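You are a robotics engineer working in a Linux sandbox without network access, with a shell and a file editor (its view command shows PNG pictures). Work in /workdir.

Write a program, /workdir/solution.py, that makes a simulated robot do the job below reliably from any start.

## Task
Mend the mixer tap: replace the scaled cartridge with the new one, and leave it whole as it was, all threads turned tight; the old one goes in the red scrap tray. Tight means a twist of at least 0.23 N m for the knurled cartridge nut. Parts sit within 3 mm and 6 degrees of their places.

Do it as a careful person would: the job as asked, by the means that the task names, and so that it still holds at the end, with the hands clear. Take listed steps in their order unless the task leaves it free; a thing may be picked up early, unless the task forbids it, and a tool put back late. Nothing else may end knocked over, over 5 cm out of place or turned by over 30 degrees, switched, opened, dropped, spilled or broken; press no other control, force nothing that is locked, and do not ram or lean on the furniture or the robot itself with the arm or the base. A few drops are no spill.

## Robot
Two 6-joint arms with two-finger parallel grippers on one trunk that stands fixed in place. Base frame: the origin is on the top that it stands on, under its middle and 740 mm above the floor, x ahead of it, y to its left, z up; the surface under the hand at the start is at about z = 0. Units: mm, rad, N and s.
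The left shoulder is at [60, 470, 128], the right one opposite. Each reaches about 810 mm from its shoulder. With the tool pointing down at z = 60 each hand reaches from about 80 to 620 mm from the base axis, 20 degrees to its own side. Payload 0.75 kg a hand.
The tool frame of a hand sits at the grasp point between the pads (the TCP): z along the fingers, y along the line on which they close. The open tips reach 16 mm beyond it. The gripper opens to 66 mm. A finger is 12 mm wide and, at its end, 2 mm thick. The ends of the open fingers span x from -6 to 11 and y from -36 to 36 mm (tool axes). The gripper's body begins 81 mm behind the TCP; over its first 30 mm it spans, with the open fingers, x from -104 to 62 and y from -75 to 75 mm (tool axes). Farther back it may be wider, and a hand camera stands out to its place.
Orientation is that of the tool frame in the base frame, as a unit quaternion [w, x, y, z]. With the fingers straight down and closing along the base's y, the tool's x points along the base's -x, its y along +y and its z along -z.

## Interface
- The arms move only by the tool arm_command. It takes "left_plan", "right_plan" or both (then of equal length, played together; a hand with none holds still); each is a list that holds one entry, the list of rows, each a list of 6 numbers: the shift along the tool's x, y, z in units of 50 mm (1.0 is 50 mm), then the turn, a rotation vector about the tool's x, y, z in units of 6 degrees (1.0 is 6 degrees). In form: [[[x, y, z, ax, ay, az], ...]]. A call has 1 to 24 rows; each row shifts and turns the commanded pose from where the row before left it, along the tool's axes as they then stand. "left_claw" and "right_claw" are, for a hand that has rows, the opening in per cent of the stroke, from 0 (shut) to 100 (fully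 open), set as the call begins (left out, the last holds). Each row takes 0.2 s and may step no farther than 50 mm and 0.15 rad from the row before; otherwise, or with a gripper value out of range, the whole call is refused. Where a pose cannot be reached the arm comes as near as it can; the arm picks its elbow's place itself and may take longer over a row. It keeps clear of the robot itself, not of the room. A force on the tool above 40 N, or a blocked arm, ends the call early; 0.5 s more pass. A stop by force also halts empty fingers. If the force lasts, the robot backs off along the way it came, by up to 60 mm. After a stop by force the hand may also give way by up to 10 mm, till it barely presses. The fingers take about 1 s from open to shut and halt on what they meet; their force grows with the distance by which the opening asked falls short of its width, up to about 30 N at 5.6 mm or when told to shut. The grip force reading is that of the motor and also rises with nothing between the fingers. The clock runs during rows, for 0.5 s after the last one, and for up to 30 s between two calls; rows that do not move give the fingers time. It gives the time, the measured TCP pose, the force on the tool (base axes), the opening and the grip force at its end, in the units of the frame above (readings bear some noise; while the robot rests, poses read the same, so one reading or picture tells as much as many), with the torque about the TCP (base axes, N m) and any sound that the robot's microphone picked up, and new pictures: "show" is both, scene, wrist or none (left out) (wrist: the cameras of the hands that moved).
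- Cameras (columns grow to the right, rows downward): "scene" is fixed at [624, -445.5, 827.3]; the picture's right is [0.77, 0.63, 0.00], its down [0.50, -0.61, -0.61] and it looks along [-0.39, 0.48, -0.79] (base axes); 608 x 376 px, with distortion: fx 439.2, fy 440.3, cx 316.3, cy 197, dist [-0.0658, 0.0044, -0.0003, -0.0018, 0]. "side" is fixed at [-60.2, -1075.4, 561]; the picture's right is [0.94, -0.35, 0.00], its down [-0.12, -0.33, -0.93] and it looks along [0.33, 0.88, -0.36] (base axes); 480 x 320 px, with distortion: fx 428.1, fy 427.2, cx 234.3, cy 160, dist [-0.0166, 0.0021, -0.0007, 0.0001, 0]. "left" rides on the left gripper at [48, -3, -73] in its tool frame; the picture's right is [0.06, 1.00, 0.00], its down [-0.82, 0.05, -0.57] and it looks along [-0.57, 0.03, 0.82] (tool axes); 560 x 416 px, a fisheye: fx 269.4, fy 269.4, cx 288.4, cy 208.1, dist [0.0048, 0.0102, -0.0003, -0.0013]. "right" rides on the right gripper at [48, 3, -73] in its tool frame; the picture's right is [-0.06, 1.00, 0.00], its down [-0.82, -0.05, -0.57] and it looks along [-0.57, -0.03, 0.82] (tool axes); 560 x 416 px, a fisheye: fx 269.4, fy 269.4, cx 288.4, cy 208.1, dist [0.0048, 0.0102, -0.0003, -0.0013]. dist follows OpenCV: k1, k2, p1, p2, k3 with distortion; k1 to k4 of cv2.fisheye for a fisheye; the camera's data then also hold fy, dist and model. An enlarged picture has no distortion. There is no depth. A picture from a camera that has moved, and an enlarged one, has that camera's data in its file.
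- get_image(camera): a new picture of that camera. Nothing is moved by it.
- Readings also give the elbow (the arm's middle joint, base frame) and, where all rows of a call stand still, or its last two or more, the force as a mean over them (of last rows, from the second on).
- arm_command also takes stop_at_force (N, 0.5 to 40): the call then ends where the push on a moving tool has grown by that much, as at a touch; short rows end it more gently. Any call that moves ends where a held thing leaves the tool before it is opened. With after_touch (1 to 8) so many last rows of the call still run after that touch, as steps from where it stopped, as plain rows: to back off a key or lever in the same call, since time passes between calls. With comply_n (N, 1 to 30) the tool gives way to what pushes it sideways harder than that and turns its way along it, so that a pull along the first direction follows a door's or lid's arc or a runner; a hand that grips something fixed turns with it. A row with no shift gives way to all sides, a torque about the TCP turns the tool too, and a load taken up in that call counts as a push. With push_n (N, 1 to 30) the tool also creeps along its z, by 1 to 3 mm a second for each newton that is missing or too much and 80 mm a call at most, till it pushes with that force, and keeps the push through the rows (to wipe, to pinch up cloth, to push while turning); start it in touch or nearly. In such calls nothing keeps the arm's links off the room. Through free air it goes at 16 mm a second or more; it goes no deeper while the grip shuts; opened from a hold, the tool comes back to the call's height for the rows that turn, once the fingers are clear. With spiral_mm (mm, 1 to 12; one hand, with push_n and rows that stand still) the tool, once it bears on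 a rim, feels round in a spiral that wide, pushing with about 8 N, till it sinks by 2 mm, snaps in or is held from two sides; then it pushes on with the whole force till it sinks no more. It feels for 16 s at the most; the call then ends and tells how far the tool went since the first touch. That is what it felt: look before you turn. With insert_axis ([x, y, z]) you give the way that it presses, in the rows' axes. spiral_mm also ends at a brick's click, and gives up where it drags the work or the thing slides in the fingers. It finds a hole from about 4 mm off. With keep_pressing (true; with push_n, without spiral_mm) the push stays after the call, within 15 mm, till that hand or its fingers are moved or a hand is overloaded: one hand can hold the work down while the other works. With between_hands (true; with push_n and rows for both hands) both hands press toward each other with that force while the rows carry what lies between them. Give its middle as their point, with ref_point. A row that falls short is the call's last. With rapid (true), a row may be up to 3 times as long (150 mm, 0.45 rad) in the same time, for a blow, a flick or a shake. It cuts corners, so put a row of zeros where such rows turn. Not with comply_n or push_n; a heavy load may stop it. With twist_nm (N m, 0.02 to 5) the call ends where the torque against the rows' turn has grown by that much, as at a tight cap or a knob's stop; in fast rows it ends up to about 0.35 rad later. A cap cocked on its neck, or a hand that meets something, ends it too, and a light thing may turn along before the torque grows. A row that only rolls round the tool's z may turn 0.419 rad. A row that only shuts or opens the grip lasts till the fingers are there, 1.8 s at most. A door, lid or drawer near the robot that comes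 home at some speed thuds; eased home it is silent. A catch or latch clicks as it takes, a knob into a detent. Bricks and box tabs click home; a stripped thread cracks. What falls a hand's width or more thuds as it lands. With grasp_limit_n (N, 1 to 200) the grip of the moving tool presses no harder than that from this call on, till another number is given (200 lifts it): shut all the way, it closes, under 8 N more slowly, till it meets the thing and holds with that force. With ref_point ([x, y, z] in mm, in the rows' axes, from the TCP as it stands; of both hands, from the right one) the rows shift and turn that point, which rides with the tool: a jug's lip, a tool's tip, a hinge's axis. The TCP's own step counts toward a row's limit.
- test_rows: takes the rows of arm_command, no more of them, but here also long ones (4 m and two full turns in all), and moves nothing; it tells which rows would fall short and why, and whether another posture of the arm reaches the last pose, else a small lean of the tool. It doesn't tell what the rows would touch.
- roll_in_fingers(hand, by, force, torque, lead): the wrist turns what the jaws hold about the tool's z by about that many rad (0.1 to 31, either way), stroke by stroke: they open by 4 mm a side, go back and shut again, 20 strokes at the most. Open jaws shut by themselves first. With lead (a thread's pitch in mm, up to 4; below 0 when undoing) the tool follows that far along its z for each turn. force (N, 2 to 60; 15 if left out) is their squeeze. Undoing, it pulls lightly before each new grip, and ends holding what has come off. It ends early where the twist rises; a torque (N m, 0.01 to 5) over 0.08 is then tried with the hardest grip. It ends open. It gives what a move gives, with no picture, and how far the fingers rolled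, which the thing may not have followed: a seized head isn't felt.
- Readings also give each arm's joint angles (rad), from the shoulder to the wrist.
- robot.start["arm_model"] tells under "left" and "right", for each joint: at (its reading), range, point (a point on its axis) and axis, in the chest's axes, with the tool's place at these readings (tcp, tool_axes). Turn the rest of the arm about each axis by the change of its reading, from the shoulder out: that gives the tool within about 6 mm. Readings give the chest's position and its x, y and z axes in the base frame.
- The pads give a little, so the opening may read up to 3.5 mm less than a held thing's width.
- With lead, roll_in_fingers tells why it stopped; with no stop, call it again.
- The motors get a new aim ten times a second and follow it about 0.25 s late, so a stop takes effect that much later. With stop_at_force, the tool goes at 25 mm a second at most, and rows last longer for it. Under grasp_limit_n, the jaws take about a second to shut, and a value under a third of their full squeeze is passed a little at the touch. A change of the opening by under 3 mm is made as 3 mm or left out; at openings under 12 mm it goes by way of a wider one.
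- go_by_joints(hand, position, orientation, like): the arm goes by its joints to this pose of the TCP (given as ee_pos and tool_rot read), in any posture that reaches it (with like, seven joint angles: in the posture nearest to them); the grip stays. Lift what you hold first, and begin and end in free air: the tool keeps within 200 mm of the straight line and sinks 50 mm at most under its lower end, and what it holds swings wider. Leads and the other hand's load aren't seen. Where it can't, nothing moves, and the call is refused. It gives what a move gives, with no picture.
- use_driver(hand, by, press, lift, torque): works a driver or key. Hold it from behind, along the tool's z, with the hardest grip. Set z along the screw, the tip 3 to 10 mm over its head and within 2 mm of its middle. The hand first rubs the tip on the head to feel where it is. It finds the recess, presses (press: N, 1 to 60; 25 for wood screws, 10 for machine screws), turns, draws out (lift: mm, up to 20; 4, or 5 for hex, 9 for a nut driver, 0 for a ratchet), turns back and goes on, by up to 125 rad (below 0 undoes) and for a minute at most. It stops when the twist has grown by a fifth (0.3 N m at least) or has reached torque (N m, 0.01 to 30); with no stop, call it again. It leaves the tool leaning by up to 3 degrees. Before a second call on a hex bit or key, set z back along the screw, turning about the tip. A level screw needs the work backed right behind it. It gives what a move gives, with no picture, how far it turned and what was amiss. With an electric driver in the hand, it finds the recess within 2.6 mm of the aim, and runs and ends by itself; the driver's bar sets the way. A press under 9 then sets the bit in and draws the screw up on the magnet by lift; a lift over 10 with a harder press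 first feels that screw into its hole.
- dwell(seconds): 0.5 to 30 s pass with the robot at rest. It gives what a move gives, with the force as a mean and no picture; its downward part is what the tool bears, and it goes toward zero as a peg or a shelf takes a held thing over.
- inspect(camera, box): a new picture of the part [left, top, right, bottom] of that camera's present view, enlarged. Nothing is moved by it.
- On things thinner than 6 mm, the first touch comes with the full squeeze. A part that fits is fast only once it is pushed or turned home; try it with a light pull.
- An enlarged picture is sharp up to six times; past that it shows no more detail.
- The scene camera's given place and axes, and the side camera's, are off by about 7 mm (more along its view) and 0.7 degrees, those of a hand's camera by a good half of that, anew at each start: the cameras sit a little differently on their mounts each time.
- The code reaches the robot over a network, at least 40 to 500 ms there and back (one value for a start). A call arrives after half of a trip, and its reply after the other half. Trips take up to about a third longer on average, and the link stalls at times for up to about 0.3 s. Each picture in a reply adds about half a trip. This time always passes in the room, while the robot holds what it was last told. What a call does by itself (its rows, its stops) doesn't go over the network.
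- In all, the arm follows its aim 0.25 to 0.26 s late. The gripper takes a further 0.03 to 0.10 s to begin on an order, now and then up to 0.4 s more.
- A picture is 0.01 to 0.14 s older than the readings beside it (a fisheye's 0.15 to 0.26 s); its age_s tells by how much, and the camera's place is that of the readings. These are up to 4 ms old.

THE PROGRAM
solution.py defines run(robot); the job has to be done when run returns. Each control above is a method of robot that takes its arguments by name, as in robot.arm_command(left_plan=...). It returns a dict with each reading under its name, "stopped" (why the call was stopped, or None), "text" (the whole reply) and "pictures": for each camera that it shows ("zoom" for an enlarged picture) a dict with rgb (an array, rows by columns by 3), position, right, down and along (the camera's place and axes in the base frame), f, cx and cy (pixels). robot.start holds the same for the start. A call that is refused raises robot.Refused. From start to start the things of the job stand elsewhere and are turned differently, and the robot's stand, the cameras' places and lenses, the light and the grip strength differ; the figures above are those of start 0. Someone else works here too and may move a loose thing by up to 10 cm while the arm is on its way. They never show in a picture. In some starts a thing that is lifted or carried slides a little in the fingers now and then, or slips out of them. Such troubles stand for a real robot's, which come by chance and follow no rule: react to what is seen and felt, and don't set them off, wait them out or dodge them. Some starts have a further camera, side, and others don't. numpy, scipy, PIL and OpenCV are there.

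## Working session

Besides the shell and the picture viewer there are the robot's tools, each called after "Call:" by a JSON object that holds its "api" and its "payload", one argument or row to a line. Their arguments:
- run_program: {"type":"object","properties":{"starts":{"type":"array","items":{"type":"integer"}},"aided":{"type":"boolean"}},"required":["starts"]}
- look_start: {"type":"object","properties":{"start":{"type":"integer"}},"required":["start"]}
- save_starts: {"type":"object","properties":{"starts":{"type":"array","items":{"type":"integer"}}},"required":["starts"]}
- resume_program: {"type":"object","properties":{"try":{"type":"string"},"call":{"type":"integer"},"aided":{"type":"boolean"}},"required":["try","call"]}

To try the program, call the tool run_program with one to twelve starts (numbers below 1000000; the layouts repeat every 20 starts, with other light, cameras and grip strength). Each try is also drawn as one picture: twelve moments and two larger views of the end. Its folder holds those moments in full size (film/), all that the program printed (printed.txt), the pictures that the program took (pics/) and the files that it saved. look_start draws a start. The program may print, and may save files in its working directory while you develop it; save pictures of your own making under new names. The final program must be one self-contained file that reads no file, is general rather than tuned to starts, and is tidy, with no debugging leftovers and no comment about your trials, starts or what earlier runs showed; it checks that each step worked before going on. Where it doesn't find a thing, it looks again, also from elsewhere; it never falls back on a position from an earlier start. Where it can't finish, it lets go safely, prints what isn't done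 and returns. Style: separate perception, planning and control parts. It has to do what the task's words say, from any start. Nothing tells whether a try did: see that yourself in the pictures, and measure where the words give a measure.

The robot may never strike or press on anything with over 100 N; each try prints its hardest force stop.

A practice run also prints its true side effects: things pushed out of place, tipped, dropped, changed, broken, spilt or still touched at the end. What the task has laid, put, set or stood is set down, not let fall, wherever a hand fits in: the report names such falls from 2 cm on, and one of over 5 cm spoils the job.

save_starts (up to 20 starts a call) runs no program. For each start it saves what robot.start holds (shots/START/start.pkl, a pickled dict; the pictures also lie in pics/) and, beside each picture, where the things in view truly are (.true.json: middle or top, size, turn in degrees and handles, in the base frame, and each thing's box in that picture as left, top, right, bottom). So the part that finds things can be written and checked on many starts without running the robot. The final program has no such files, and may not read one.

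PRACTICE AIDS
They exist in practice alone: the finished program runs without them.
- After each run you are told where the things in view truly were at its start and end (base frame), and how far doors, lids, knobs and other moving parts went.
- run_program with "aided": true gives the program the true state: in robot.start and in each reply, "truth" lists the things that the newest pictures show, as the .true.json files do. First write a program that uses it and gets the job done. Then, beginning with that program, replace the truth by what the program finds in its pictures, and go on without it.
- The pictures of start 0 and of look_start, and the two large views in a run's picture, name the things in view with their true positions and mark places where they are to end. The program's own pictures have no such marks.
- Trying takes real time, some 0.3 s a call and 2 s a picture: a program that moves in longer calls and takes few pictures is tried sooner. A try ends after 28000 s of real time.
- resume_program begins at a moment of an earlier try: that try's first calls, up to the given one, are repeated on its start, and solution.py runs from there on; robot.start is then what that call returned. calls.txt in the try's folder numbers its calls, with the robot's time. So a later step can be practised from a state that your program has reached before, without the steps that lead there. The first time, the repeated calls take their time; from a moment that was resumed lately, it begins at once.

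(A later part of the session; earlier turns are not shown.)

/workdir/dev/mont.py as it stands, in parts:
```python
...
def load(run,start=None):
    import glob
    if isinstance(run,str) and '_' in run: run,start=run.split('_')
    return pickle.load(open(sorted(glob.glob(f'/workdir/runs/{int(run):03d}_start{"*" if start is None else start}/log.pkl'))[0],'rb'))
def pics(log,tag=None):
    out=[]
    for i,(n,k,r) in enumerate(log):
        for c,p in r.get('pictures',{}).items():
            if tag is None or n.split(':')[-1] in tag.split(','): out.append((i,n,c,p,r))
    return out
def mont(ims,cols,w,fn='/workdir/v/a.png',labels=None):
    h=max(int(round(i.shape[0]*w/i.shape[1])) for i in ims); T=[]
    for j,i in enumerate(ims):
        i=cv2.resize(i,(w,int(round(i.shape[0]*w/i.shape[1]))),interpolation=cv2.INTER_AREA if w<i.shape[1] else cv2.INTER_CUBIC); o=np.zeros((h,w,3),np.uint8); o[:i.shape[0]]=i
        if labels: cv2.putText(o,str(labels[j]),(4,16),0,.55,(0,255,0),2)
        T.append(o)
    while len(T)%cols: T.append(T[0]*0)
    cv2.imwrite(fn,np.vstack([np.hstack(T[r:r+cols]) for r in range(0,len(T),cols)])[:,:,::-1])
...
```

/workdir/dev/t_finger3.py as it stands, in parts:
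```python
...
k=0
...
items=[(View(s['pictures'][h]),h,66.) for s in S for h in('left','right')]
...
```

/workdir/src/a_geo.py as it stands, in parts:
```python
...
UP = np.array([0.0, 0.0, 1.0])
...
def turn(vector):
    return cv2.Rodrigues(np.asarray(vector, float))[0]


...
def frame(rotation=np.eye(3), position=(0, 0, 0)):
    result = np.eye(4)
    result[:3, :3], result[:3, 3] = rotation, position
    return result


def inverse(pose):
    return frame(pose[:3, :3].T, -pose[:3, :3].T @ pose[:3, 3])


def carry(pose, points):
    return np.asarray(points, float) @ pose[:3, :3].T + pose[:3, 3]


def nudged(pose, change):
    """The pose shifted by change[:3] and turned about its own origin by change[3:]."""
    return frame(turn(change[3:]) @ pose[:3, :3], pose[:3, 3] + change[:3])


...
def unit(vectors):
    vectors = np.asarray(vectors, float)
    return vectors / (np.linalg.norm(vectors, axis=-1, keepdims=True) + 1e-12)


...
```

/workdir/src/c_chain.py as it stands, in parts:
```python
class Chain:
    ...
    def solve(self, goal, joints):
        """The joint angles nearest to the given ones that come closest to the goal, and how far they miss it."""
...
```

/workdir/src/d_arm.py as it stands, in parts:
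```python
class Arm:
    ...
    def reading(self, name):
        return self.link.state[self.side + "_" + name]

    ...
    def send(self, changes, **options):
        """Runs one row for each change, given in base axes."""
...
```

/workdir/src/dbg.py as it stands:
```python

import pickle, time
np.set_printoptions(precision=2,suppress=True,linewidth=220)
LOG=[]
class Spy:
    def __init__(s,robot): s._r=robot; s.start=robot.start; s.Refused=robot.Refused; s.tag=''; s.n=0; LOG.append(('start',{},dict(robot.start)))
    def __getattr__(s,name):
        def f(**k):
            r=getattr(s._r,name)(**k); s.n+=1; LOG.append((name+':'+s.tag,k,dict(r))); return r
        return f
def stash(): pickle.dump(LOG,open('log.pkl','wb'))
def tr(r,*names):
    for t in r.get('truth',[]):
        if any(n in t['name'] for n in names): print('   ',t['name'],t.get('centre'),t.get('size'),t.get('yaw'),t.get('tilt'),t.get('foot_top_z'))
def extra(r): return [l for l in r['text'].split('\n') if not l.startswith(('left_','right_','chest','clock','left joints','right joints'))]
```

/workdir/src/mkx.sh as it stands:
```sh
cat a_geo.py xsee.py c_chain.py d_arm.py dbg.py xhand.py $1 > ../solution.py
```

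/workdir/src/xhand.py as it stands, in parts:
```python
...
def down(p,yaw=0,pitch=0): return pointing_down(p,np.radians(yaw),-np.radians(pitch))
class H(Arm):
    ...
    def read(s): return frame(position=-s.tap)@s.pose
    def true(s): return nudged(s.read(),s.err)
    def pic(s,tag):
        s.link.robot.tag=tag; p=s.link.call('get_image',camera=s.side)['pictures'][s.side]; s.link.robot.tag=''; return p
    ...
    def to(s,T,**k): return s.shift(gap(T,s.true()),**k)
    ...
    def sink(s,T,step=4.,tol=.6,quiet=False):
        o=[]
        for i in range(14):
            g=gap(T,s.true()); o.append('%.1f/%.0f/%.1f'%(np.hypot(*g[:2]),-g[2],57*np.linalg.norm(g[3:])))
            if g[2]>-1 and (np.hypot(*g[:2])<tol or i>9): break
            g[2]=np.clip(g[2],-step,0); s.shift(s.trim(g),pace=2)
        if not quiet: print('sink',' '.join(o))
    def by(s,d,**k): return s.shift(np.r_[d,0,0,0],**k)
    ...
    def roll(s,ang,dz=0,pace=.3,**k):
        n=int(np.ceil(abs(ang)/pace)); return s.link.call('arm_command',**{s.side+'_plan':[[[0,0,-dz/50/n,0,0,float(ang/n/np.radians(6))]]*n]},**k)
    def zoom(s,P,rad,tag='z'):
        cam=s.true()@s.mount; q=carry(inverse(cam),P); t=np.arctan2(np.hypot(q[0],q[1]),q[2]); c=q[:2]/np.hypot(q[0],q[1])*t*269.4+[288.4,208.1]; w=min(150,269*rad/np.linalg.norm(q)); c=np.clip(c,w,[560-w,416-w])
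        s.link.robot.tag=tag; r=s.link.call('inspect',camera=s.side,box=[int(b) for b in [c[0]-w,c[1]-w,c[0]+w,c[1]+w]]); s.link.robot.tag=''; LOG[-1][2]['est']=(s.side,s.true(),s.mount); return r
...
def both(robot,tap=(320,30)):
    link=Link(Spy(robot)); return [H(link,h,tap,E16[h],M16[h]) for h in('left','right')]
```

View /workdir/v/a.png

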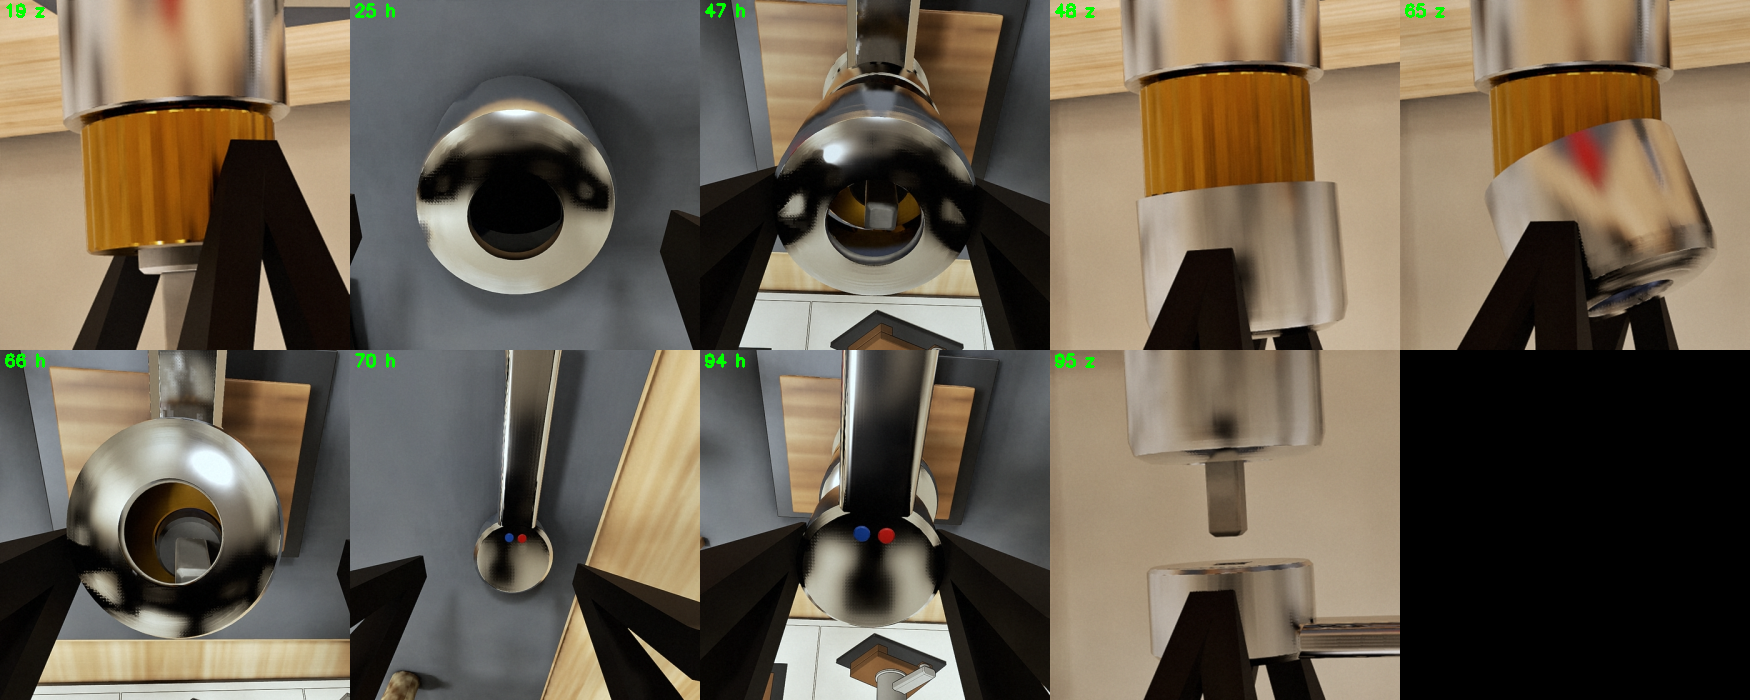

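```bash
cd /workdir/src
cat > e15.py <<'E'
def run(robot):
    L,R=both(robot); A=np.array([0,-2.5,0]); L.err=np.array([-.7,2.9,4.2,*np.radians([-1.6,2.05,-.8])])
    def on(P,z,yaw,o=2.5): a=np.radians(yaw); return down(np.array(P)+[o*np.cos(a),o*np.sin(a),z],yaw)
    def show(tag):
        r=R.zoom([0,0,155],35); t=[t for t in r['truth'] if t['name']=='mixer lever'][0]; c=[t for t in r['truth'] if t['name']=='new cartridge'][0]
        print(tag,L.true()[:3,3].round(1),L.reading('contact_force'),t['centre'],t['yaw'],t['tilt'],c['centre'],c['yaw'],[e[:70] for e in extra(L.link.state)])
    try:
        for off,yaw,sp in [((0,0),-1,0),((1.5,0),-1,0),((0,1.5),-1,0),((0,0),5,0),((0,2.5),-1,3),((-2.5,0),3,3)]:
            P=A+[off[0]-1,off[1],0]; L.to(on(P,200,yaw),pace=5); L.sink(on(P,184,yaw),quiet=True); print(off,yaw); show('hover')
            ax=[float(v) for v in -L.true()[2,:3]]
            if sp: r=L.send([np.zeros(6)]*3,push_n=8,spiral_mm=sp,insert_axis=ax); print(extra(r)); show('spiral')
            else:
                L.by([0,0,-12],pace=1.5); show('down')
            if L.true()[2,3]<179:
                L.by([0,0,-8],pace=1.5); show('more'); r=L.by([0,0,-8],pace=1.5); print(extra(r)); show('more')
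    finally: stash()
E
sh mkx.sh e15.py
```

```text
(no output)
```

Call:
{"api": "resume_program", "payload": {
  "try": "018_start16",
  "call": 401,
  "aided": true
}}

```text
start 16: the program ran to its end; ended at 660 s after 85 calls; force stops 3, the hardest at 44 N; side effects: mixer cover is still touched; picture: runs/019_start16/film.png
truly, at the start (base frame, mm): new cartridge middle [317.0, 202.0, 38.0], turned -78.0 degrees; cartridge cover middle [320.0, 30.0, 124.0], turned -90.0 degrees; mixer lever middle [291.0, 30.0, 156.0], turned -90.0 degrees; mixer scrap top [255.0, -175.0, 13.0], turned -90.0 degrees; basin mixer tap middle [292.0, 30.0, 63.0], turned -90.0 degrees; red scrap tray middle [255.0, -175.0, 20.0], turned -90.0 degrees; grey work board middle [310.0, 30.0, 11.0], turned -90.0 degrees; tap leaflet middle [591.0, 32.0, 133.0], turned -90.0 degrees
truly, at the end (base frame, mm): new cartridge middle [323.0, 15.0, 130.0], turned -94.0 degrees; cartridge cover middle [322.0, 14.0, 124.0], turned -100.0 degrees; knurled cartridge nut middle [322.0, 15.0, 121.0], turned -101.0 degrees; mixer lever middle [242.0, 289.0, 20.0], turned -82.0 degrees; scaled cartridge middle [400.0, 224.0, 38.0], turned -89.0 degrees; mixer scrap top [255.0, -178.0, 13.0], turned -90.0 degrees; basin mixer tap middle [294.0, 16.0, 63.0], turned -92.0 degrees; red scrap tray middle [255.0, -178.0, 20.0], turned -90.0 degrees; grey work board middle [310.0, 27.0, 11.0], turned -90.0 degrees; tap leaflet middle [591.0, 32.0, 133.0], turned -90.0 degrees
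: 2, the hardest at 40 N']
more [  0.9  -0.4 158.8] [5.2, -9.2, 13.1] [242.0, 290.0, 20.0] -82.0 0 [322.0, 16.0, 130.0] -94.0 ['6.97 times; it has an f, cx and cy of its own']
(0, 0) 5
hover [  1.8  -2.3 184.2] [-8.4, 15.8, -5.9] [242.0, 290.0, 20.0] -82.0 0 [322.0, 16.0, 130.0] -94.0 ['6.97 times; it has an f, cx and cy of its own']
down [  1.9  -3.2 173.7] [7.6, -13.8, 3.6] [242.0, 290.0, 20.0] -82.0 0 [322.0, 16.0, 130.0] -94.0 ['6.97 times; it has an f, cx and cy of its own']
more [  2.2  -4.4 165.3] [10.7, -17.6, 6.2] [242.0, 290.0, 20.0] -82.0 0 [322.0, 16.0, 130.0] -94.0 ['6.97 times; it has an f, cx and cy of its own']
['stops so far: 2, the hardest at 40 N']
more [  2.4  -4.4 169.3] [9.9, -16.8, 4.3] [242.0, 290.0, 20.0] -82.0 0 [322.0, 16.0, 130.0] -94.0 ['6.97 times; it has an f, cx and cy of its own']
(0, 2.5) -1
hover [  1.2   0.3 180. ] [-1.5, 1.9, -4.5] [242.0, 290.0, 20.0] -82.0 0 [322.0, 16.0, 130.0] -94.0 ['6.97 times; it has an f, cx and cy of its own']
['the left tool went since the first touch: [-2.4, -0.5, 0.0]', 'stops so far: 2, the hardest at 40 N']
spiral [ -0.1  -0.2 158.8] [-0.5, 6.8, 9.3] [242.0, 289.0, 20.0] -82.0 0 [322.0, 15.0, 130.0] -94.0 ['6.97 times; it has an f, cx and cy of its own']
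more [ -0.   -0.1 158.7] [-5.0, 14.3, 24.0] [242.0, 289.0, 20.0] -82.0 0 [322.0, 15.0, 130.0] -94.0 ['6.97 times; it has an f, cx and cy of its own']
['stops so far: 3, the hardest at 44 N', 'stopped in row 5 (left hand): the force on the tool passed its limit at 44 N (the readings are from after the stop); the commanded pose is now the measured one']
more [ -0.2  -0.2 158.9] [-2.2, 4.6, -1.7] [242.0, 289.0, 20.0] -82.0 0 [322.0, 15.0, 130.0] -94.0 ['6.97 times; it has an f, cx and cy of its own']
(-2.5, 0) 3
hover [ -1.3  -2.4 180.6] [-5.5, 9.9, -3.7] [242.0, 289.0, 20.0] -82.0 0 [322.0, 15.0, 130.0] -94.0 ['6.97 times; it has an f, cx and cy of its own']
['the left tool went since the first touch: [-1.4, 3.0, -0.3]', 'stops so far: 3, the hardest at 44 N']
spiral [ -2.4   1.2 158.8] [5.6, -5.3, 19.1] [242.0, 289.0, 20.0] -82.0 0 [323.0, 15.0, 130.0] -94.0 ['6.97 times; it has an f, cx and cy of its own']
more [ -2.2   0.6 158.7] [2.8, -1.0, 24.7] [242.0, 289.0, 20.0] -82.0 0 [323.0, 15.0, 130.0] -94.0 ['6.97 times; it has an f, cx and cy of its own']
['stops so far: 3, the hardest at 44 N']
more [ -2.1   0.7 158.7] [2.8, -0.8, 33.2] [242.0, 289.0, 20.0] -82.0 0 [323.0, 15.0, 130.0] -94.0 ['6.97 times; it has an f, cx and cy of its own']
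```

```bash
cd /workdir; head -8 runs/019_start16/printed.txt | cut -c1-220; ls runs/019_start16/film; cd dev; python3 - <<'E'
from mont import *
L=load(19); s=L[0][2]; print({k:v for k,v in s.items() if k.startswith('left') or k=='clock'})
P=pics(L,'z')[:3]+pics(load(18),'z')[-1:]
mont([p[3]['rgb'] for p in P],4,300,labels=[p[0] for p in P])
E
```

```text
(0, 0) -1
hover [  3.2  -1.1 163. ] [10.4, 12.3, 6.1] [242.0, 291.0, 20.0] -82.0 0 [321.0, 5.0, 139.0] -93.0 ['6.97 times; it has an f, cx and cy of its own']
down [  3.8   0.  161.4] [14.7, 9.5, 20.4] [242.0, 291.0, 20.0] -82.0 0 [322.0, 6.0, 138.0] -95.0 ['6.97 times; it has an f, cx and cy of its own']
more [  7.    2.9 158.5] [11.7, 14.5, 22.7] [242.0, 291.0, 20.0] -82.0 0 [324.0, 8.0, 135.0] -96.0 ['6.97 times; it has an f, cx and cy of its own']
['stops so far: 1, the hardest at 40 N']
more [  6.8   3.6 157.5] [12.3, 14.5, 33.2] [242.0, 291.0, 20.0] -82.0 0 [324.0, 9.0, 135.0] -96.0 ['6.97 times; it has an f, cx and cy of its own']
(1.5, 0) -1
hover [  6.2  -1.6 159.2] [-0.7, 26.2, -1.3] [242.0, 290.0, 20.0] -82.0 0 [324.0, 4.0, 136.0] -96.0 ['6.97 times; it has an f, cx and cy of its own']
00_391s.png
01_412s.png
02_435s.png
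03_458s.png
04_483s.png
05_509s.png
06_509s.png
07_537s.png
08_566s.png
09_596s.png
10_629s.png
11_660s.png
{'clock': 513.3, 'left_ee_pos': [329.2, 37.2, 154.3], 'left_tool_rot': [0.026, -0.013, 1.0, 0.012], 'left_contact_force': [-12.2, 25.6, 18.2], 'left_wrist_torque': [0.02, 0.33, -0.19], 'left_opening': 0.0, 'left_finger_force': 23.5, 'left_joint angles': [1.037, 0.553, 0.0, 1.012, -0.056, 1.571, 1.063], 'left_elbow': [165.9, 291.0, 351.7]}
```

View /workdir/runs/019_start16/film.png

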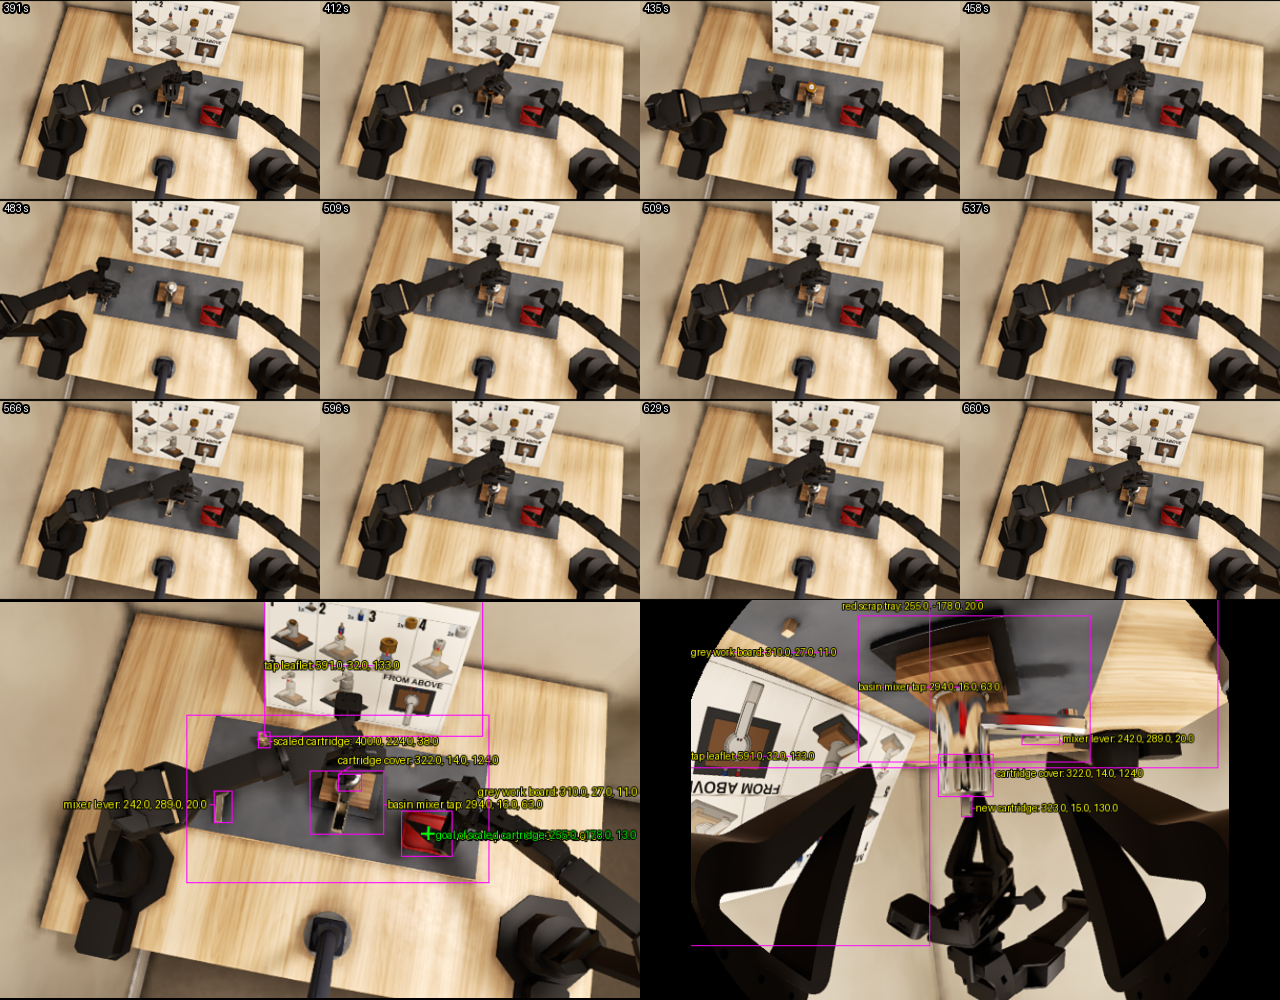

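```bash
cd /workdir/dev; python3 - <<'E'
from mont import *
np.set_printoptions(precision=5,suppress=True)
L=load(16)
for i in (42,43,44):
    n,k,r=L[i]; print(i,n,k if 'plan' not in str(k) else '', [a for a in r.keys()])
    for c,p in r.get('pictures',{}).items(): print(c,{a:(b if a!='rgb' else b.shape) for a,b in p.items()})
s=pickle.load(open('/workdir/shots/0/start.pkl','rb')); print(s.keys()); print({a:(b if a!='rgb' else b.shape) for a,b in s['pictures']['left'].items()}); print(s['arm_model']['left'])
E
```

```text
42 arm_command:  ['stopped', 'text', 'clock', 'left_ee_pos', 'left_tool_rot', 'left_contact_force', 'left_wrist_torque', 'left_opening', 'left_finger_force', 'left_joint angles', 'left_elbow', 'right_ee_pos', 'right_tool_rot', 'right_contact_force', 'right_wrist_torque', 'right_opening', 'right_finger_force', 'right_joint angles', 'right_elbow', "left joints allow a turn about the tool's z of", 'chest position', 'chest axes', 'truth', 'pictures']
43 get_image:look {'camera': 'left'} ['stopped', 'text', 'taken', 'truth', 'pictures', 'est']
left {'position': array([271.8,  19.7, 242.9]), 'right': array([-0.077 ,  0.9959,  0.0465]), 'down': array([0.7955, 0.0332, 0.605 ]), 'along': array([ 0.601 ,  0.0836, -0.7949]), 'f': 269.4, 'cx': 288.4, 'cy': 208.1, 'fy': 269.4, 'dist': array([ 0.0048,  0.0102, -0.0003, -0.0013]), 'model': 'fisheye', 'age_s': 0.183, 'rgb': (416, 560, 3)}
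44 inspect:h {'camera': 'left', 'box': [221, 70, 347, 195]} ['stopped', 'text', '3.95 times; it has an f, cx and cy of its own', 'truth', 'pictures', 'est']
zoom {'position': array([271.8,  19.7, 242.9]), 'right': array([-0.0769,  0.996 ,  0.0463]), 'down': array([0.7955, 0.0333, 0.605 ]), 'along': array([ 0.601 ,  0.0834, -0.7949]), 'f': 1065.2, 'cx': 300.0, 'cy': 611.8, 'age_s': 0.197, 'rgb': (560, 560, 3)}
dict_keys(['stopped', 'text', 'clock', 'left_ee_pos', 'left_tool_rot', 'left_contact_force', 'left_wrist_torque', 'left_opening', 'left_finger_force', 'left_joint angles', 'left_elbow', 'right_ee_pos', 'right_tool_rot', 'right_contact_force', 'right_wrist_torque', 'right_opening', 'right_finger_force', 'right_joint angles', 'right_elbow', 'chest position', 'chest axes', 'pictures', 'arm_model'])
{'position': array([218.8, 109.6, 366.3]), 'right': array([-0.0551,  0.9984,  0.0136]), 'down': array([0.8205, 0.0375, 0.5704]), 'along': array([ 0.569 ,  0.0426, -0.8213]), 'f': 269.4, 'cx': 288.4, 'cy': 208.1, 'fy': 269.4, 'dist': array([ 0.0048,  0.0102, -0.0003, -0.0013]), 'model': 'fisheye', 'age_s': 0.217, 'rgb': (416, 560, 3)}
{'at': [1.04737, 0.23195, 0.00017, 1.0465, 0.00017, 1.8785, 1.04196], 'range': [[-3.05433, 3.05433], [-1.81514, 1.22173], [0.0, 0.0], [0.03491, 3.10669], [-3.05433, 3.05433], [-1.8326, 2.19911], [-3.05433, 3.05433]], 'point': [[60.0, 470.0, -48.0], [60.0, 470.0, 0.0], [60.0, 470.0, 0.0], [123.4, 360.1, 278.3], [219.2, 194.2, 335.9], [267.0, 111.2, 364.8], [266.2, 112.6, 260.0]], 'axis': [[0.0, 0.0, -1.0], [0.8661, 0.4998, 0.0], [0.0, 0.0, 0.0], [0.8661, 0.4998, 0.0], [-0.4786, 0.8294, -0.2882], [0.8662, 0.4998, -0.0001], [0.0078, -0.0133, 0.9999]], 'slides': [False, False, False, False, False, False, False], 'tcp': [265.5, 113.9, 165.0], 'tool_axes':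 [[-1.0, 0.0047, 0.0071], [0.0048, 0.9999, 0.0133], [-0.007, 0.0133, -0.9999]]}
```

```bash
cd /workdir/src
cat > b_see.py <<'E'

# ------------------------------------------------------------------------------------------------
# Perception: pictures, shapes, and fitting the shapes' edges to the pictures
# ------------------------------------------------------------------------------------------------

class View:
    """One picture with its lens. Points are given in the camera's frame."""

    def __init__(self, picture):
        self.rgb = cv2.GaussianBlur(np.asarray(picture["rgb"], np.float32), (0, 0), 0.8)
        axes = np.array([picture["right"], picture["down"], picture["along"]]).T
        self.pose = frame(Rotation.from_matrix(axes).as_matrix(), picture["position"])
        self.focal = np.array([picture["f"], picture.get("fy", picture["f"])])
        self.centre = np.array([picture["cx"], picture["cy"]])
        self.fisheye = picture.get("model") == "fisheye"
        self.dist = np.asarray(picture.get("dist", np.zeros(5)), float)
        self.size = np.array(self.rgb.shape[1::-1])
        self.usable = np.zeros(self.rgb.shape[:2], np.float32)
        self.usable[3:-3, 3:-3] = 1
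        if self.fisheye:
            rows, columns = np.indices(self.usable.shape)
            self.usable[np.hypot(columns - self.centre[0], rows - self.centre[1]) > 1.07 * self.focal[0]] = 0

    def project(self, points):
        radius = np.hypot(points[..., 0], points[..., 1]) + 1e-9
        angle = np.arctan2(radius, points[..., 2])
        spread = np.minimum(angle, 1.8) if self.fisheye else np.tan(np.minimum(angle, 1.2))
        k, square = self.dist, spread ** 2
        higher = square ** 3 * (k[2] + k[3] * square) if self.fisheye else 0
        scale = spread * (1 + square * (k[0] + k[1] * square) + higher) / radius
        return points[..., :2] * scale[..., None] * self.focal + self.centre

    def sample(self, pixels, image=None):
        image = self.rgb if image is None else image
        flat = pixels.reshape(-1, 2).astype(np.float32)
        flat = np.pad(flat, ((0, 512 - len(flat) % 512), (0, 0))).reshape(-1, 512, 2)
        values = cv2.remap(image, flat, None, cv2.INTER_LINEAR).reshape(-1, *image.shape[2:])
        return values[:pixels.size // 2].reshape(*pixels.shape[:-1], *image.shape[2:])

    def shows(self, pixels):
        return self.sample(pixels, self.usable) > 0.99

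    def cover(self, outline, margin):
        """Leaves what lies within the outline out of all measurements."""
        corners = [np.round(self.project(outline)).astype(np.int32)]
        cv2.fillPoly(self.usable, corners, 0)
        cv2.polylines(self.usable, corners, True, 0, int(2 * margin * self.focal[0]) + 1)


# How strongly the colours on an edge's inner and outer side speak for it.

def any_step(inner, outer):
    return np.linalg.norm(outer - inner, axis=-1) / 1.7


def dark_inside(inner, outer):
    return (outer - inner).mean(-1)


def light_inside(inner, outer):
    return (inner - outer)[..., :2].mean(-1)


def warmth(colours):
    return colours[..., 0] - colours[..., 2]


def warm_inside(inner, outer):
    return warmth(inner) - warmth(outer)


def blue_inside(inner, outer):
    return warmth(outer) - warmth(inner)


def wood_outside(inner, outer):
    return np.minimum((outer - inner)[..., 1], 3 * (warmth(outer) - warmth(inner)) + 10)


# An edge is an array of points, each paired with one a little farther on. It runs clockwise round its inner side.

def line(start, end, pitch=1.5):
    start, end = np.asarray(start, float), np.asarray(end, float)
    count = max(2, round(np.linalg.norm(end - start) / pitch))
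    points = start + (np.arange(count)[:, None] + 0.5) / count * (end - start)
    return np.stack([points, points + 0.05 * unit(end - start)], 1)


def loop(corners, pitch=1.5):
    return np.concatenate([line(a, b, pitch) for a, b in zip(corners, np.roll(corners, -1, 0))])


def rectangle(x0, x1, y0, y1, z, pitch=1.5):
    return loop([(x0, y0, z), (x0, y1, z), (x1, y1, z), (x1, y0, z)], pitch)


def ring(radius, z, pitch=1.5):
    angles = np.linspace(0, 2 * np.pi, round(2 * np.pi * radius / pitch), endpoint=False)[:, None] - [0, 0.002]
    return np.stack([radius * np.cos(angles), radius * np.sin(angles), np.full_like(angles, z)], -1)


def flanks(radius, z0, z1, eye):
    """The two lines along which a cylinder's wall turns away from the eye."""
    bearing, spread = np.arctan2(eye[1], eye[0]), np.arccos(min(1, radius / np.hypot(eye[0], eye[1])))
    right, left = ([radius * np.cos(a), radius * np.sin(a)] for a in (bearing + spread, bearing - spread))
    return np.concatenate([line(right + [z1], right + [z0]), line(left + [z0], left + [z1])])


class Shape:
    """A solid of upright cylinders (radius, z0, z1) and boxes (x0, x1, y0, y1, z0, z1), with the edges to look for."""

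    def __init__(self, cylinders=(), boxes=(), edges=(), walls=()):
        self.cylinders, self.boxes, self.edges, self.walls = cylinders, boxes, list(edges), walls

    def edges_from(self, eye):
        return self.edges + [(flanks(radius, z0, z1, eye), test) for radius, z0, z1, test in self.walls]

    def hides(self, points, eye, margin):
        """Which points lie behind the solid, grown by the margin, as seen from the eye."""
        way = eye - points
        way[np.abs(way) < 1e-6] = 1e-6
        hidden = np.zeros(len(points), bool)
        for box in self.boxes:
            ends = (np.reshape(box, (3, 2)) + [-margin, margin] - points[..., None]) / way[..., None]
            hidden |= np.maximum(ends.min(2).max(1), 0) < np.minimum(ends.max(2).min(1), 1)
        square = (way[:, :2] ** 2).sum(1)
        nearest = -(way * points)[:, :2].sum(1) / square
        for radius, z0, z1 in self.cylinders:
            half = np.sqrt(np.maximum(nearest ** 2 + ((radius + margin) ** 2 - (points[:, :2] ** 2).sum(1)) / square, 0))
            ends = np.sort((np.array([z0 - margin, z1 + margin]) - points[:, 2:]) / way[:, 2:])
            hidden |= np.maximum(nearest - half, ends[:, 0]).clip(0) < np.minimum(nearest + half, ends[:, 1]).clip(None, 1)
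        return hidden


class Thing:
    """A shape at a pose in its parent's frame; without a parent, in the frame of the work board."""

    def __init__(self, name, shape, pose=np.eye(4), parent=None):
        self.name, self.shape, self.pose, self.parent = name, shape, pose.copy(), parent

    @property
    def placed(self):
        return self.pose if self.parent is None else self.parent.placed @ self.pose

    def attach(self, parent):
        """Hands the thing over to another parent, where it now is."""
        self.pose, self.parent = self.placed if parent is None else inverse(parent.placed) @ self.placed, parent


def visible_edges(thing, camera, things):
    """The thing's edges, in its own frame, without the stretches that are hidden from the camera."""
    eye, placed = camera.placed[:3, 3], thing.placed
    edges = thing.shape.edges_from(carry(inverse(placed), eye))
    points = carry(placed, np.concatenate([edge[:, 0] for edge, _ in edges]))
    seen = np.ones(len(points), bool)
    for other in things:
        inward = inverse(other.placed)
        margin = -0.25 if other is thing or other is thing.parent else 0.0 if other.parent is thing else 1.0
        seen &= ~other.shape.hides(carry(inward, points), carry(inward, eye), margin)
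    parts = np.split(seen, np.cumsum([len(edge) for edge, _ in edges])[:-1])
    return [(edge[part], test) for (edge, test), part in zip(edges, parts) if part.any()]


def across_and_along(pixels):
    along = unit(pixels[..., 1, :] - pixels[..., 0, :])
    return along[..., ::-1] * [1, -1], along


def find_steps(view, pixels, reach, test):
    """The three clearest steps across each point of a projected edge: where they lie, and how far to trust them."""
    across, along = across_and_along(pixels)
    offsets = np.arange(-reach - 2, reach + 2.01, 0.5)
    track = pixels[:, :1] + offsets[:, None] * across[:, None]
    colours = sum(view.sample(track + side * along[:, None]) for side in (-1.5, 0, 1.5)) / 3
    strength = np.where(view.shows(track[:, 2:-2]), test(colours[:, :-4], colours[:, 4:]), np.inf)
    low, middle, high = (part.clip(None, 1e4) for part in (strength[:, :-2], strength[:, 1:-1], strength[:, 2:]))
    peaks = np.where((middle > low) & (middle >= high) & (middle > 4) & (middle < 1e4), middle, 0)
    exact = offsets[3:-3] + 0.25 * (high - low) / np.maximum(2 * middle - low - high, 1e-6)
    best = np.argsort(-peaks, 1)[:, :3]
    peaks = np.take_along_axis(peaks, best, 1)
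    places = (pixels[:, 0] * across).sum(1)[:, None] + np.take_along_axis(exact, best, 1)
    return across, places, peaks / (peaks + 12) * np.sqrt(peaks / (peaks[:, :1] + 1e-6))


def fit(camera, views, targets, things, spreads, reaches):
    """Adjusts the poses of the things in spreads, within about these spreads, till the targets' edges meet the pictures.

    The reaches are the angles over which steps are sought, round by round. Gives for each target the share
    of its visible edges that was found and the number of points in that share.
    """
    movers, first = list(spreads), [thing.pose for thing in spreads]
    spread = np.concatenate([spreads[thing] for thing in movers])
    basis = np.diag(spread)[spread > 0]
    state, found = np.zeros(len(basis)), {target: (0.0, 0) for target in targets}

    def apply(values):
        for thing, pose, change in zip(movers, first, (values @ basis).reshape(-1, 6)):
            thing.pose = nudged(pose, change)

    for reach in reaches:
        groups = []
        for target in targets:
            edges, relative = visible_edges(target, camera, things), inverse(camera.placed) @ target.placed
            for view in views:
                marks = []
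                for edge, test in edges:
                    pixels = view.project(carry(relative, edge))
                    shown = view.shows(pixels[:, 0])
                    if shown.any():
                        steps = find_steps(view, pixels[shown], max(2.5, reach * view.focal[0]), test)
                        marks.append((edge[shown, 0], *steps))
                if marks:
                    groups.append((target, view, *map(np.concatenate, zip(*marks))))
        if not groups:
            break

        def predicted(values):
            apply(values)
            inward = inverse(camera.placed)
            return np.concatenate([(view.project(carry(inward @ target.placed, points)) * across).sum(1)
                                   for target, view, points, across, _, _ in groups])

        places, trust = (np.concatenate([group[i] for group in groups]) for i in (4, 5))
        focal = np.concatenate([np.full(len(group[2]), group[1].focal[0]) for group in groups])
        finest = np.maximum(0.5, 0.0012 * focal)
        base, origin, rows = predicted(state), state, np.arange(len(places))
        slope = np.stack([(predicted(state + 1e-3 * step) - base) * 1e3 for step in np.eye(len(state))], 1)
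        for share in np.geomspace(1 / 2, 1 / 6, 6):
            width = np.maximum(share * reach * focal, finest)
            misses = (places - (base + slope @ (state - origin))[:, None]) / width[:, None]
            weights = trust / (1 + misses ** 2) ** 2
            choice, scaled = weights.argmax(1), slope / width[:, None]
            miss, weight = misses[rows, choice], 0.3 * weights[rows, choice]
            stiffness = scaled.T @ (scaled * weight[:, None]) + np.eye(len(state))
            state = state + np.linalg.solve(stiffness, scaled.T @ (weight * miss) - state)
        apply(state)
        met = (np.abs(miss * width) < 2 * finest) & (weight > 0)
        owner = np.concatenate([np.full(len(group[2]), targets.index(group[0])) for group in groups])
        found.update({targets[i]: (met[owner == i].mean(), met[owner == i].sum()) for i in set(owner)})
    return found

E
cat > b_shapes.py <<'E'

# The things of the job. The board's frame has its origin on the table under the tap's usual axis, x toward the back.

BOARD_TOP = 9.0
BOARD = Shape(edges=[(rectangle(-147.5, 127.5, -327.5, 327.5, BOARD_TOP, 6), wood_outside)])
TAP = Shape(cylinders=[(28, 46, 50), (24, 46, 107), (16.5, 107, 117)],
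            boxes=[(-55, 55, -75, 75, 9, 15), (-40, 40, -56, 56, 15, 46), (-114, 0, -17, 17, 60, 100)],
            edges=[(rectangle(-40, 40, -56, 56, 46, 3), warm_inside), (ring(24, 107), any_step),
                   (ring(13.5, 117), any_step), (ring(16.0, 117), any_step)])
CARTRIDGE = Shape(cylinders=[(12.5, 0, 30), (9, 30, 38)], boxes=[(-4, 4, -4, 4, 38, 58)],
                  edges=[(ring(12.5, 1), blue_inside), (ring(12.5, 30), any_step), (ring(9, 30), light_inside),
                         (ring(9, 37), light_inside), (rectangle(-4, 4, -4, 4, 57.2, 1), any_step)],
                  walls=[(12.5, 1, 30, blue_inside)])
NUT = Shape(cylinders=[(20, 0, 26)], edges=[(ring(19.5, 26), any_step), (ring(10, 26), any_step), (ring(20, 0), any_step)])
COVER = Shape(cylinders=[(24, 0, 30)], edges=[(ring(24, 30), any_step), (ring(11, 34), any_step), (ring(24, 0), any_step)],
              walls=[(24, 0, 30, any_step)])
LEVER = Shape(cylinders=[(20, 0, 21)], boxes=[(-78, -10, -9, 9, 13, 22)],
              edges=[(ring(20, 21), any_step), (ring(20, 0), any_step), (rectangle(-78, -18, -9, 9, 22), any_step)],
              walls=[(20, 0, 21, any_step)])
E
cat > t_dim.py <<'E'
import sys; sys.path.insert(0,'../dev')
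exec(''.join(open(f).read() for f in('a_geo.py','b_see.py','b_shapes.py')))
from mont import load,mont,pics
np.set_printoptions(precision=2,suppress=True,linewidth=200)
def overlay(pic,camera,targets,things,scale=1,gamma=.8):
    v=View(pic); im=cv2.resize(np.clip(255*(pic['rgb']/255)**gamma,0,255).astype(np.uint8),None,fx=scale,fy=scale,interpolation=cv2.INTER_CUBIC)
    for t in targets:
        for e,_ in visible_edges(t,camera,things):
            uv=v.project(carry(inverse(camera.placed)@t.placed,e[:,0]))
            for u in uv[v.shows(uv)]: cv2.circle(im,tuple(np.round(((u+.5)*scale-.5)*8).astype(int).tolist()),9,(0,255,0),-1,cv2.LINE_AA,3)
    return im
def setup(run,i,parts):
    L=load(run); r=L[i][2]; h,T,M=r['est']; hand=Thing('hand',Shape(),T); cam=Thing('cam',Shape(),M,hand); tap=Thing('tap',TAP); board=Thing('board',BOARD)
    th=[Thing(n,s,frame(turn([0,0,np.radians(y)]),p)) for n,s,p,y in parts]
    j=max(k for k in range(i) if L[k][0].startswith('get_image') and L[k][1]['camera']==h); wide=L[j][2]['pictures'][h]; z=r['pictures']['zoom']
    return hand,cam,board,tap,th,z,(wide if np.allclose(wide['position'],z['position'],atol=.3) else None)
P6=lambda a,b,c=0,d=0:np.array([a,a,b,c,c,d])
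CASES=[(16,17,[('c',CARTRIDGE,[-3,172,9],12)]),(16,36,[('c',CARTRIDGE,[.5,1,152],0)]),(16,59,[('n',NUT,[42,128,9],0)]),(16,74,[('n',NUT,[-1.5,2,176],0),('c',CARTRIDGE,[0,0,101],0)]),(18,25,[('v',COVER,[-98,127,9],0)]),(18,70,[('l',LEVER,[-54,280,9],1)]),(14,18,[('c',CARTRIDGE,[0,0,101],0)]),(18,94,[('l',LEVER,[0,-1,165],0)])]
if __name__=='__main__':
    ims=[]
    for run,i,parts in CASES:
        hand,cam,board,tap,th,z,wide=setup(run,i,parts); things=[board,tap]+th
        f=fit(cam,[View(z)],th[:1],things,{th[0]:P6(2,.01 if parts[0][2][2]==9 else 2,0,.03)},[.03,.015,.008,.004])
        print(run,i,th[0].pose[:3,3],f[th[0]])
        ims.append(overlay(z,cam,[tap]+th,things))
    mont(ims,4,480)
E
python3 t_dim.py
```

```text
16 17 [ -2.66 172.34   9.  ] (np.float64(0.873015873015873), np.int64(165))
16 36 [  1.2    1.37 151.96] (np.float64(0.3767123287671233), np.int64(55))
16 59 [ 41.96 128.44   9.  ] (np.float64(0.46835443037974683), np.int64(74))
16 74 [ -0.3    3.22 179.72] (np.float64(0.8014705882352942), np.int64(109))
18 25 [-96.54 125.07   9.  ] (np.float64(0.6044444444444445), np.int64(136))
18 70 [-52.58 281.37   9.  ] (np.float64(0.6331658291457286), np.int64(126))
14 18 [  0.22   0.58 101.5 ] (np.float64(0.8639455782312925), np.int64(127))
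18 94 [  0.62  -1.22 165.63] (np.float64(0.6607142857142857), np.int64(111))
```

View /workdir/v/a.png

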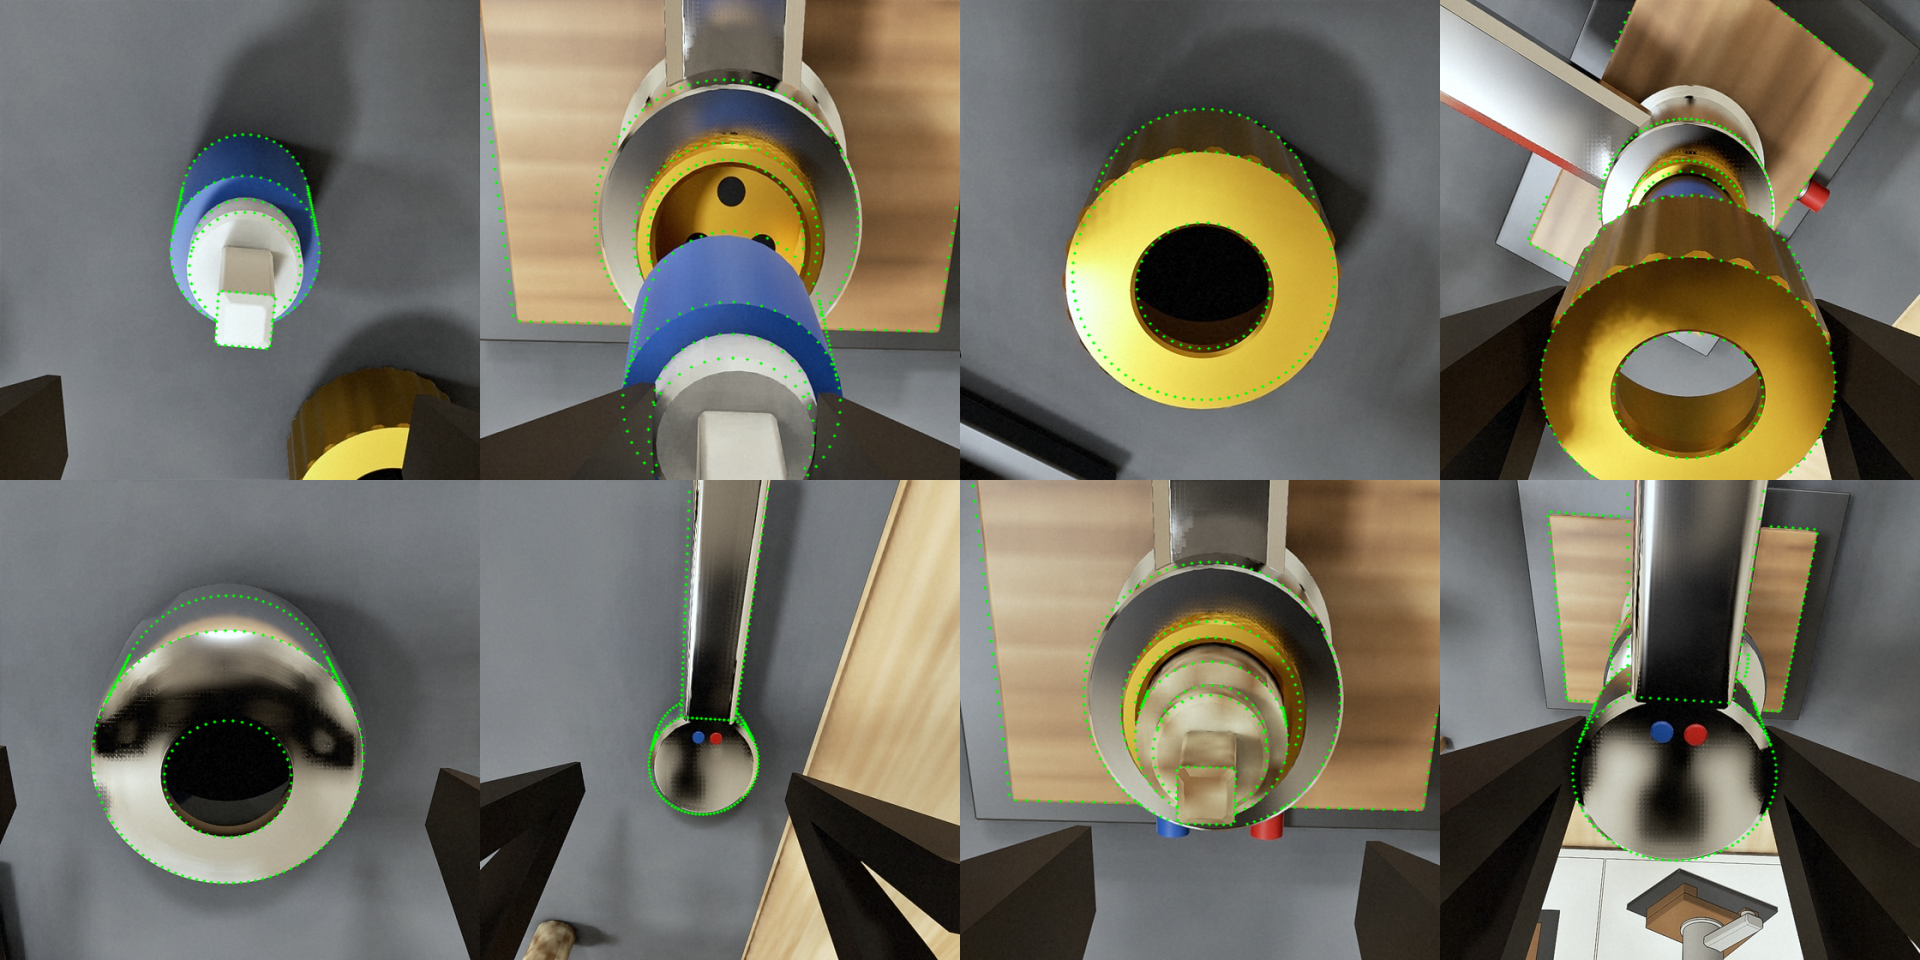

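```bash
cd /workdir/src
cat > t_side.py <<'E'
from t_dim import *
def side(run,i,c,z0,z1,S=9,W=30):
    L=load(run); r=L[i][2]; h,T,M=r['est']; cam=T@M; v=View(r['pictures']['zoom']); d=unit(np.r_[np.array(c)-cam[:2,3],0]); u=np.cross(d,UP)
    a,z=np.meshgrid(np.arange(-W,W,1/S),np.arange(z1,z0,-1/S)); P=np.r_[c,0]+a[...,None]*u+z[...,None]*UP
    im=cv2.remap(r['pictures']['zoom']['rgb'],v.project(carry(inverse(cam),P)).astype(np.float32),None,cv2.INTER_CUBIC)
    o=im.copy()
    for x in range(-W,W,5): cv2.line(o,((x+W)*S,0),((x+W)*S,999),(0,255,0),1)
    for zz in range(z0,z1+1):
        if zz%5==0: cv2.line(o,(0,(z1-zz)*S),(999,(z1-zz)*S),(0,255,0),1); cv2.putText(im,str(zz),(0,(z1-zz)*S),0,.45,(0,0,255))
    print(cam[:3,3]); return cv2.addWeighted(im,.75,o,.25,0)
mont([side(16,55,[0,0],100,165),side(14,4,[0,0],105,170),side(18,48,[-3,-4],110,175),side(18,95,[0,-4],130,195),side(14,35,[1,0],110,175),side(17,12,[0,0],100,165)],3,540)
E
python3 t_side.py
```

```text
[ -68.37 -227.72  151.15]
[ -68.1  -227.24  149.83]
[ -68.17 -226.95  150.87]
[ -68.17 -226.95  150.87]
[ -67.87 -227.35  150.05]
[ -68.   -227.11  151.13]
```

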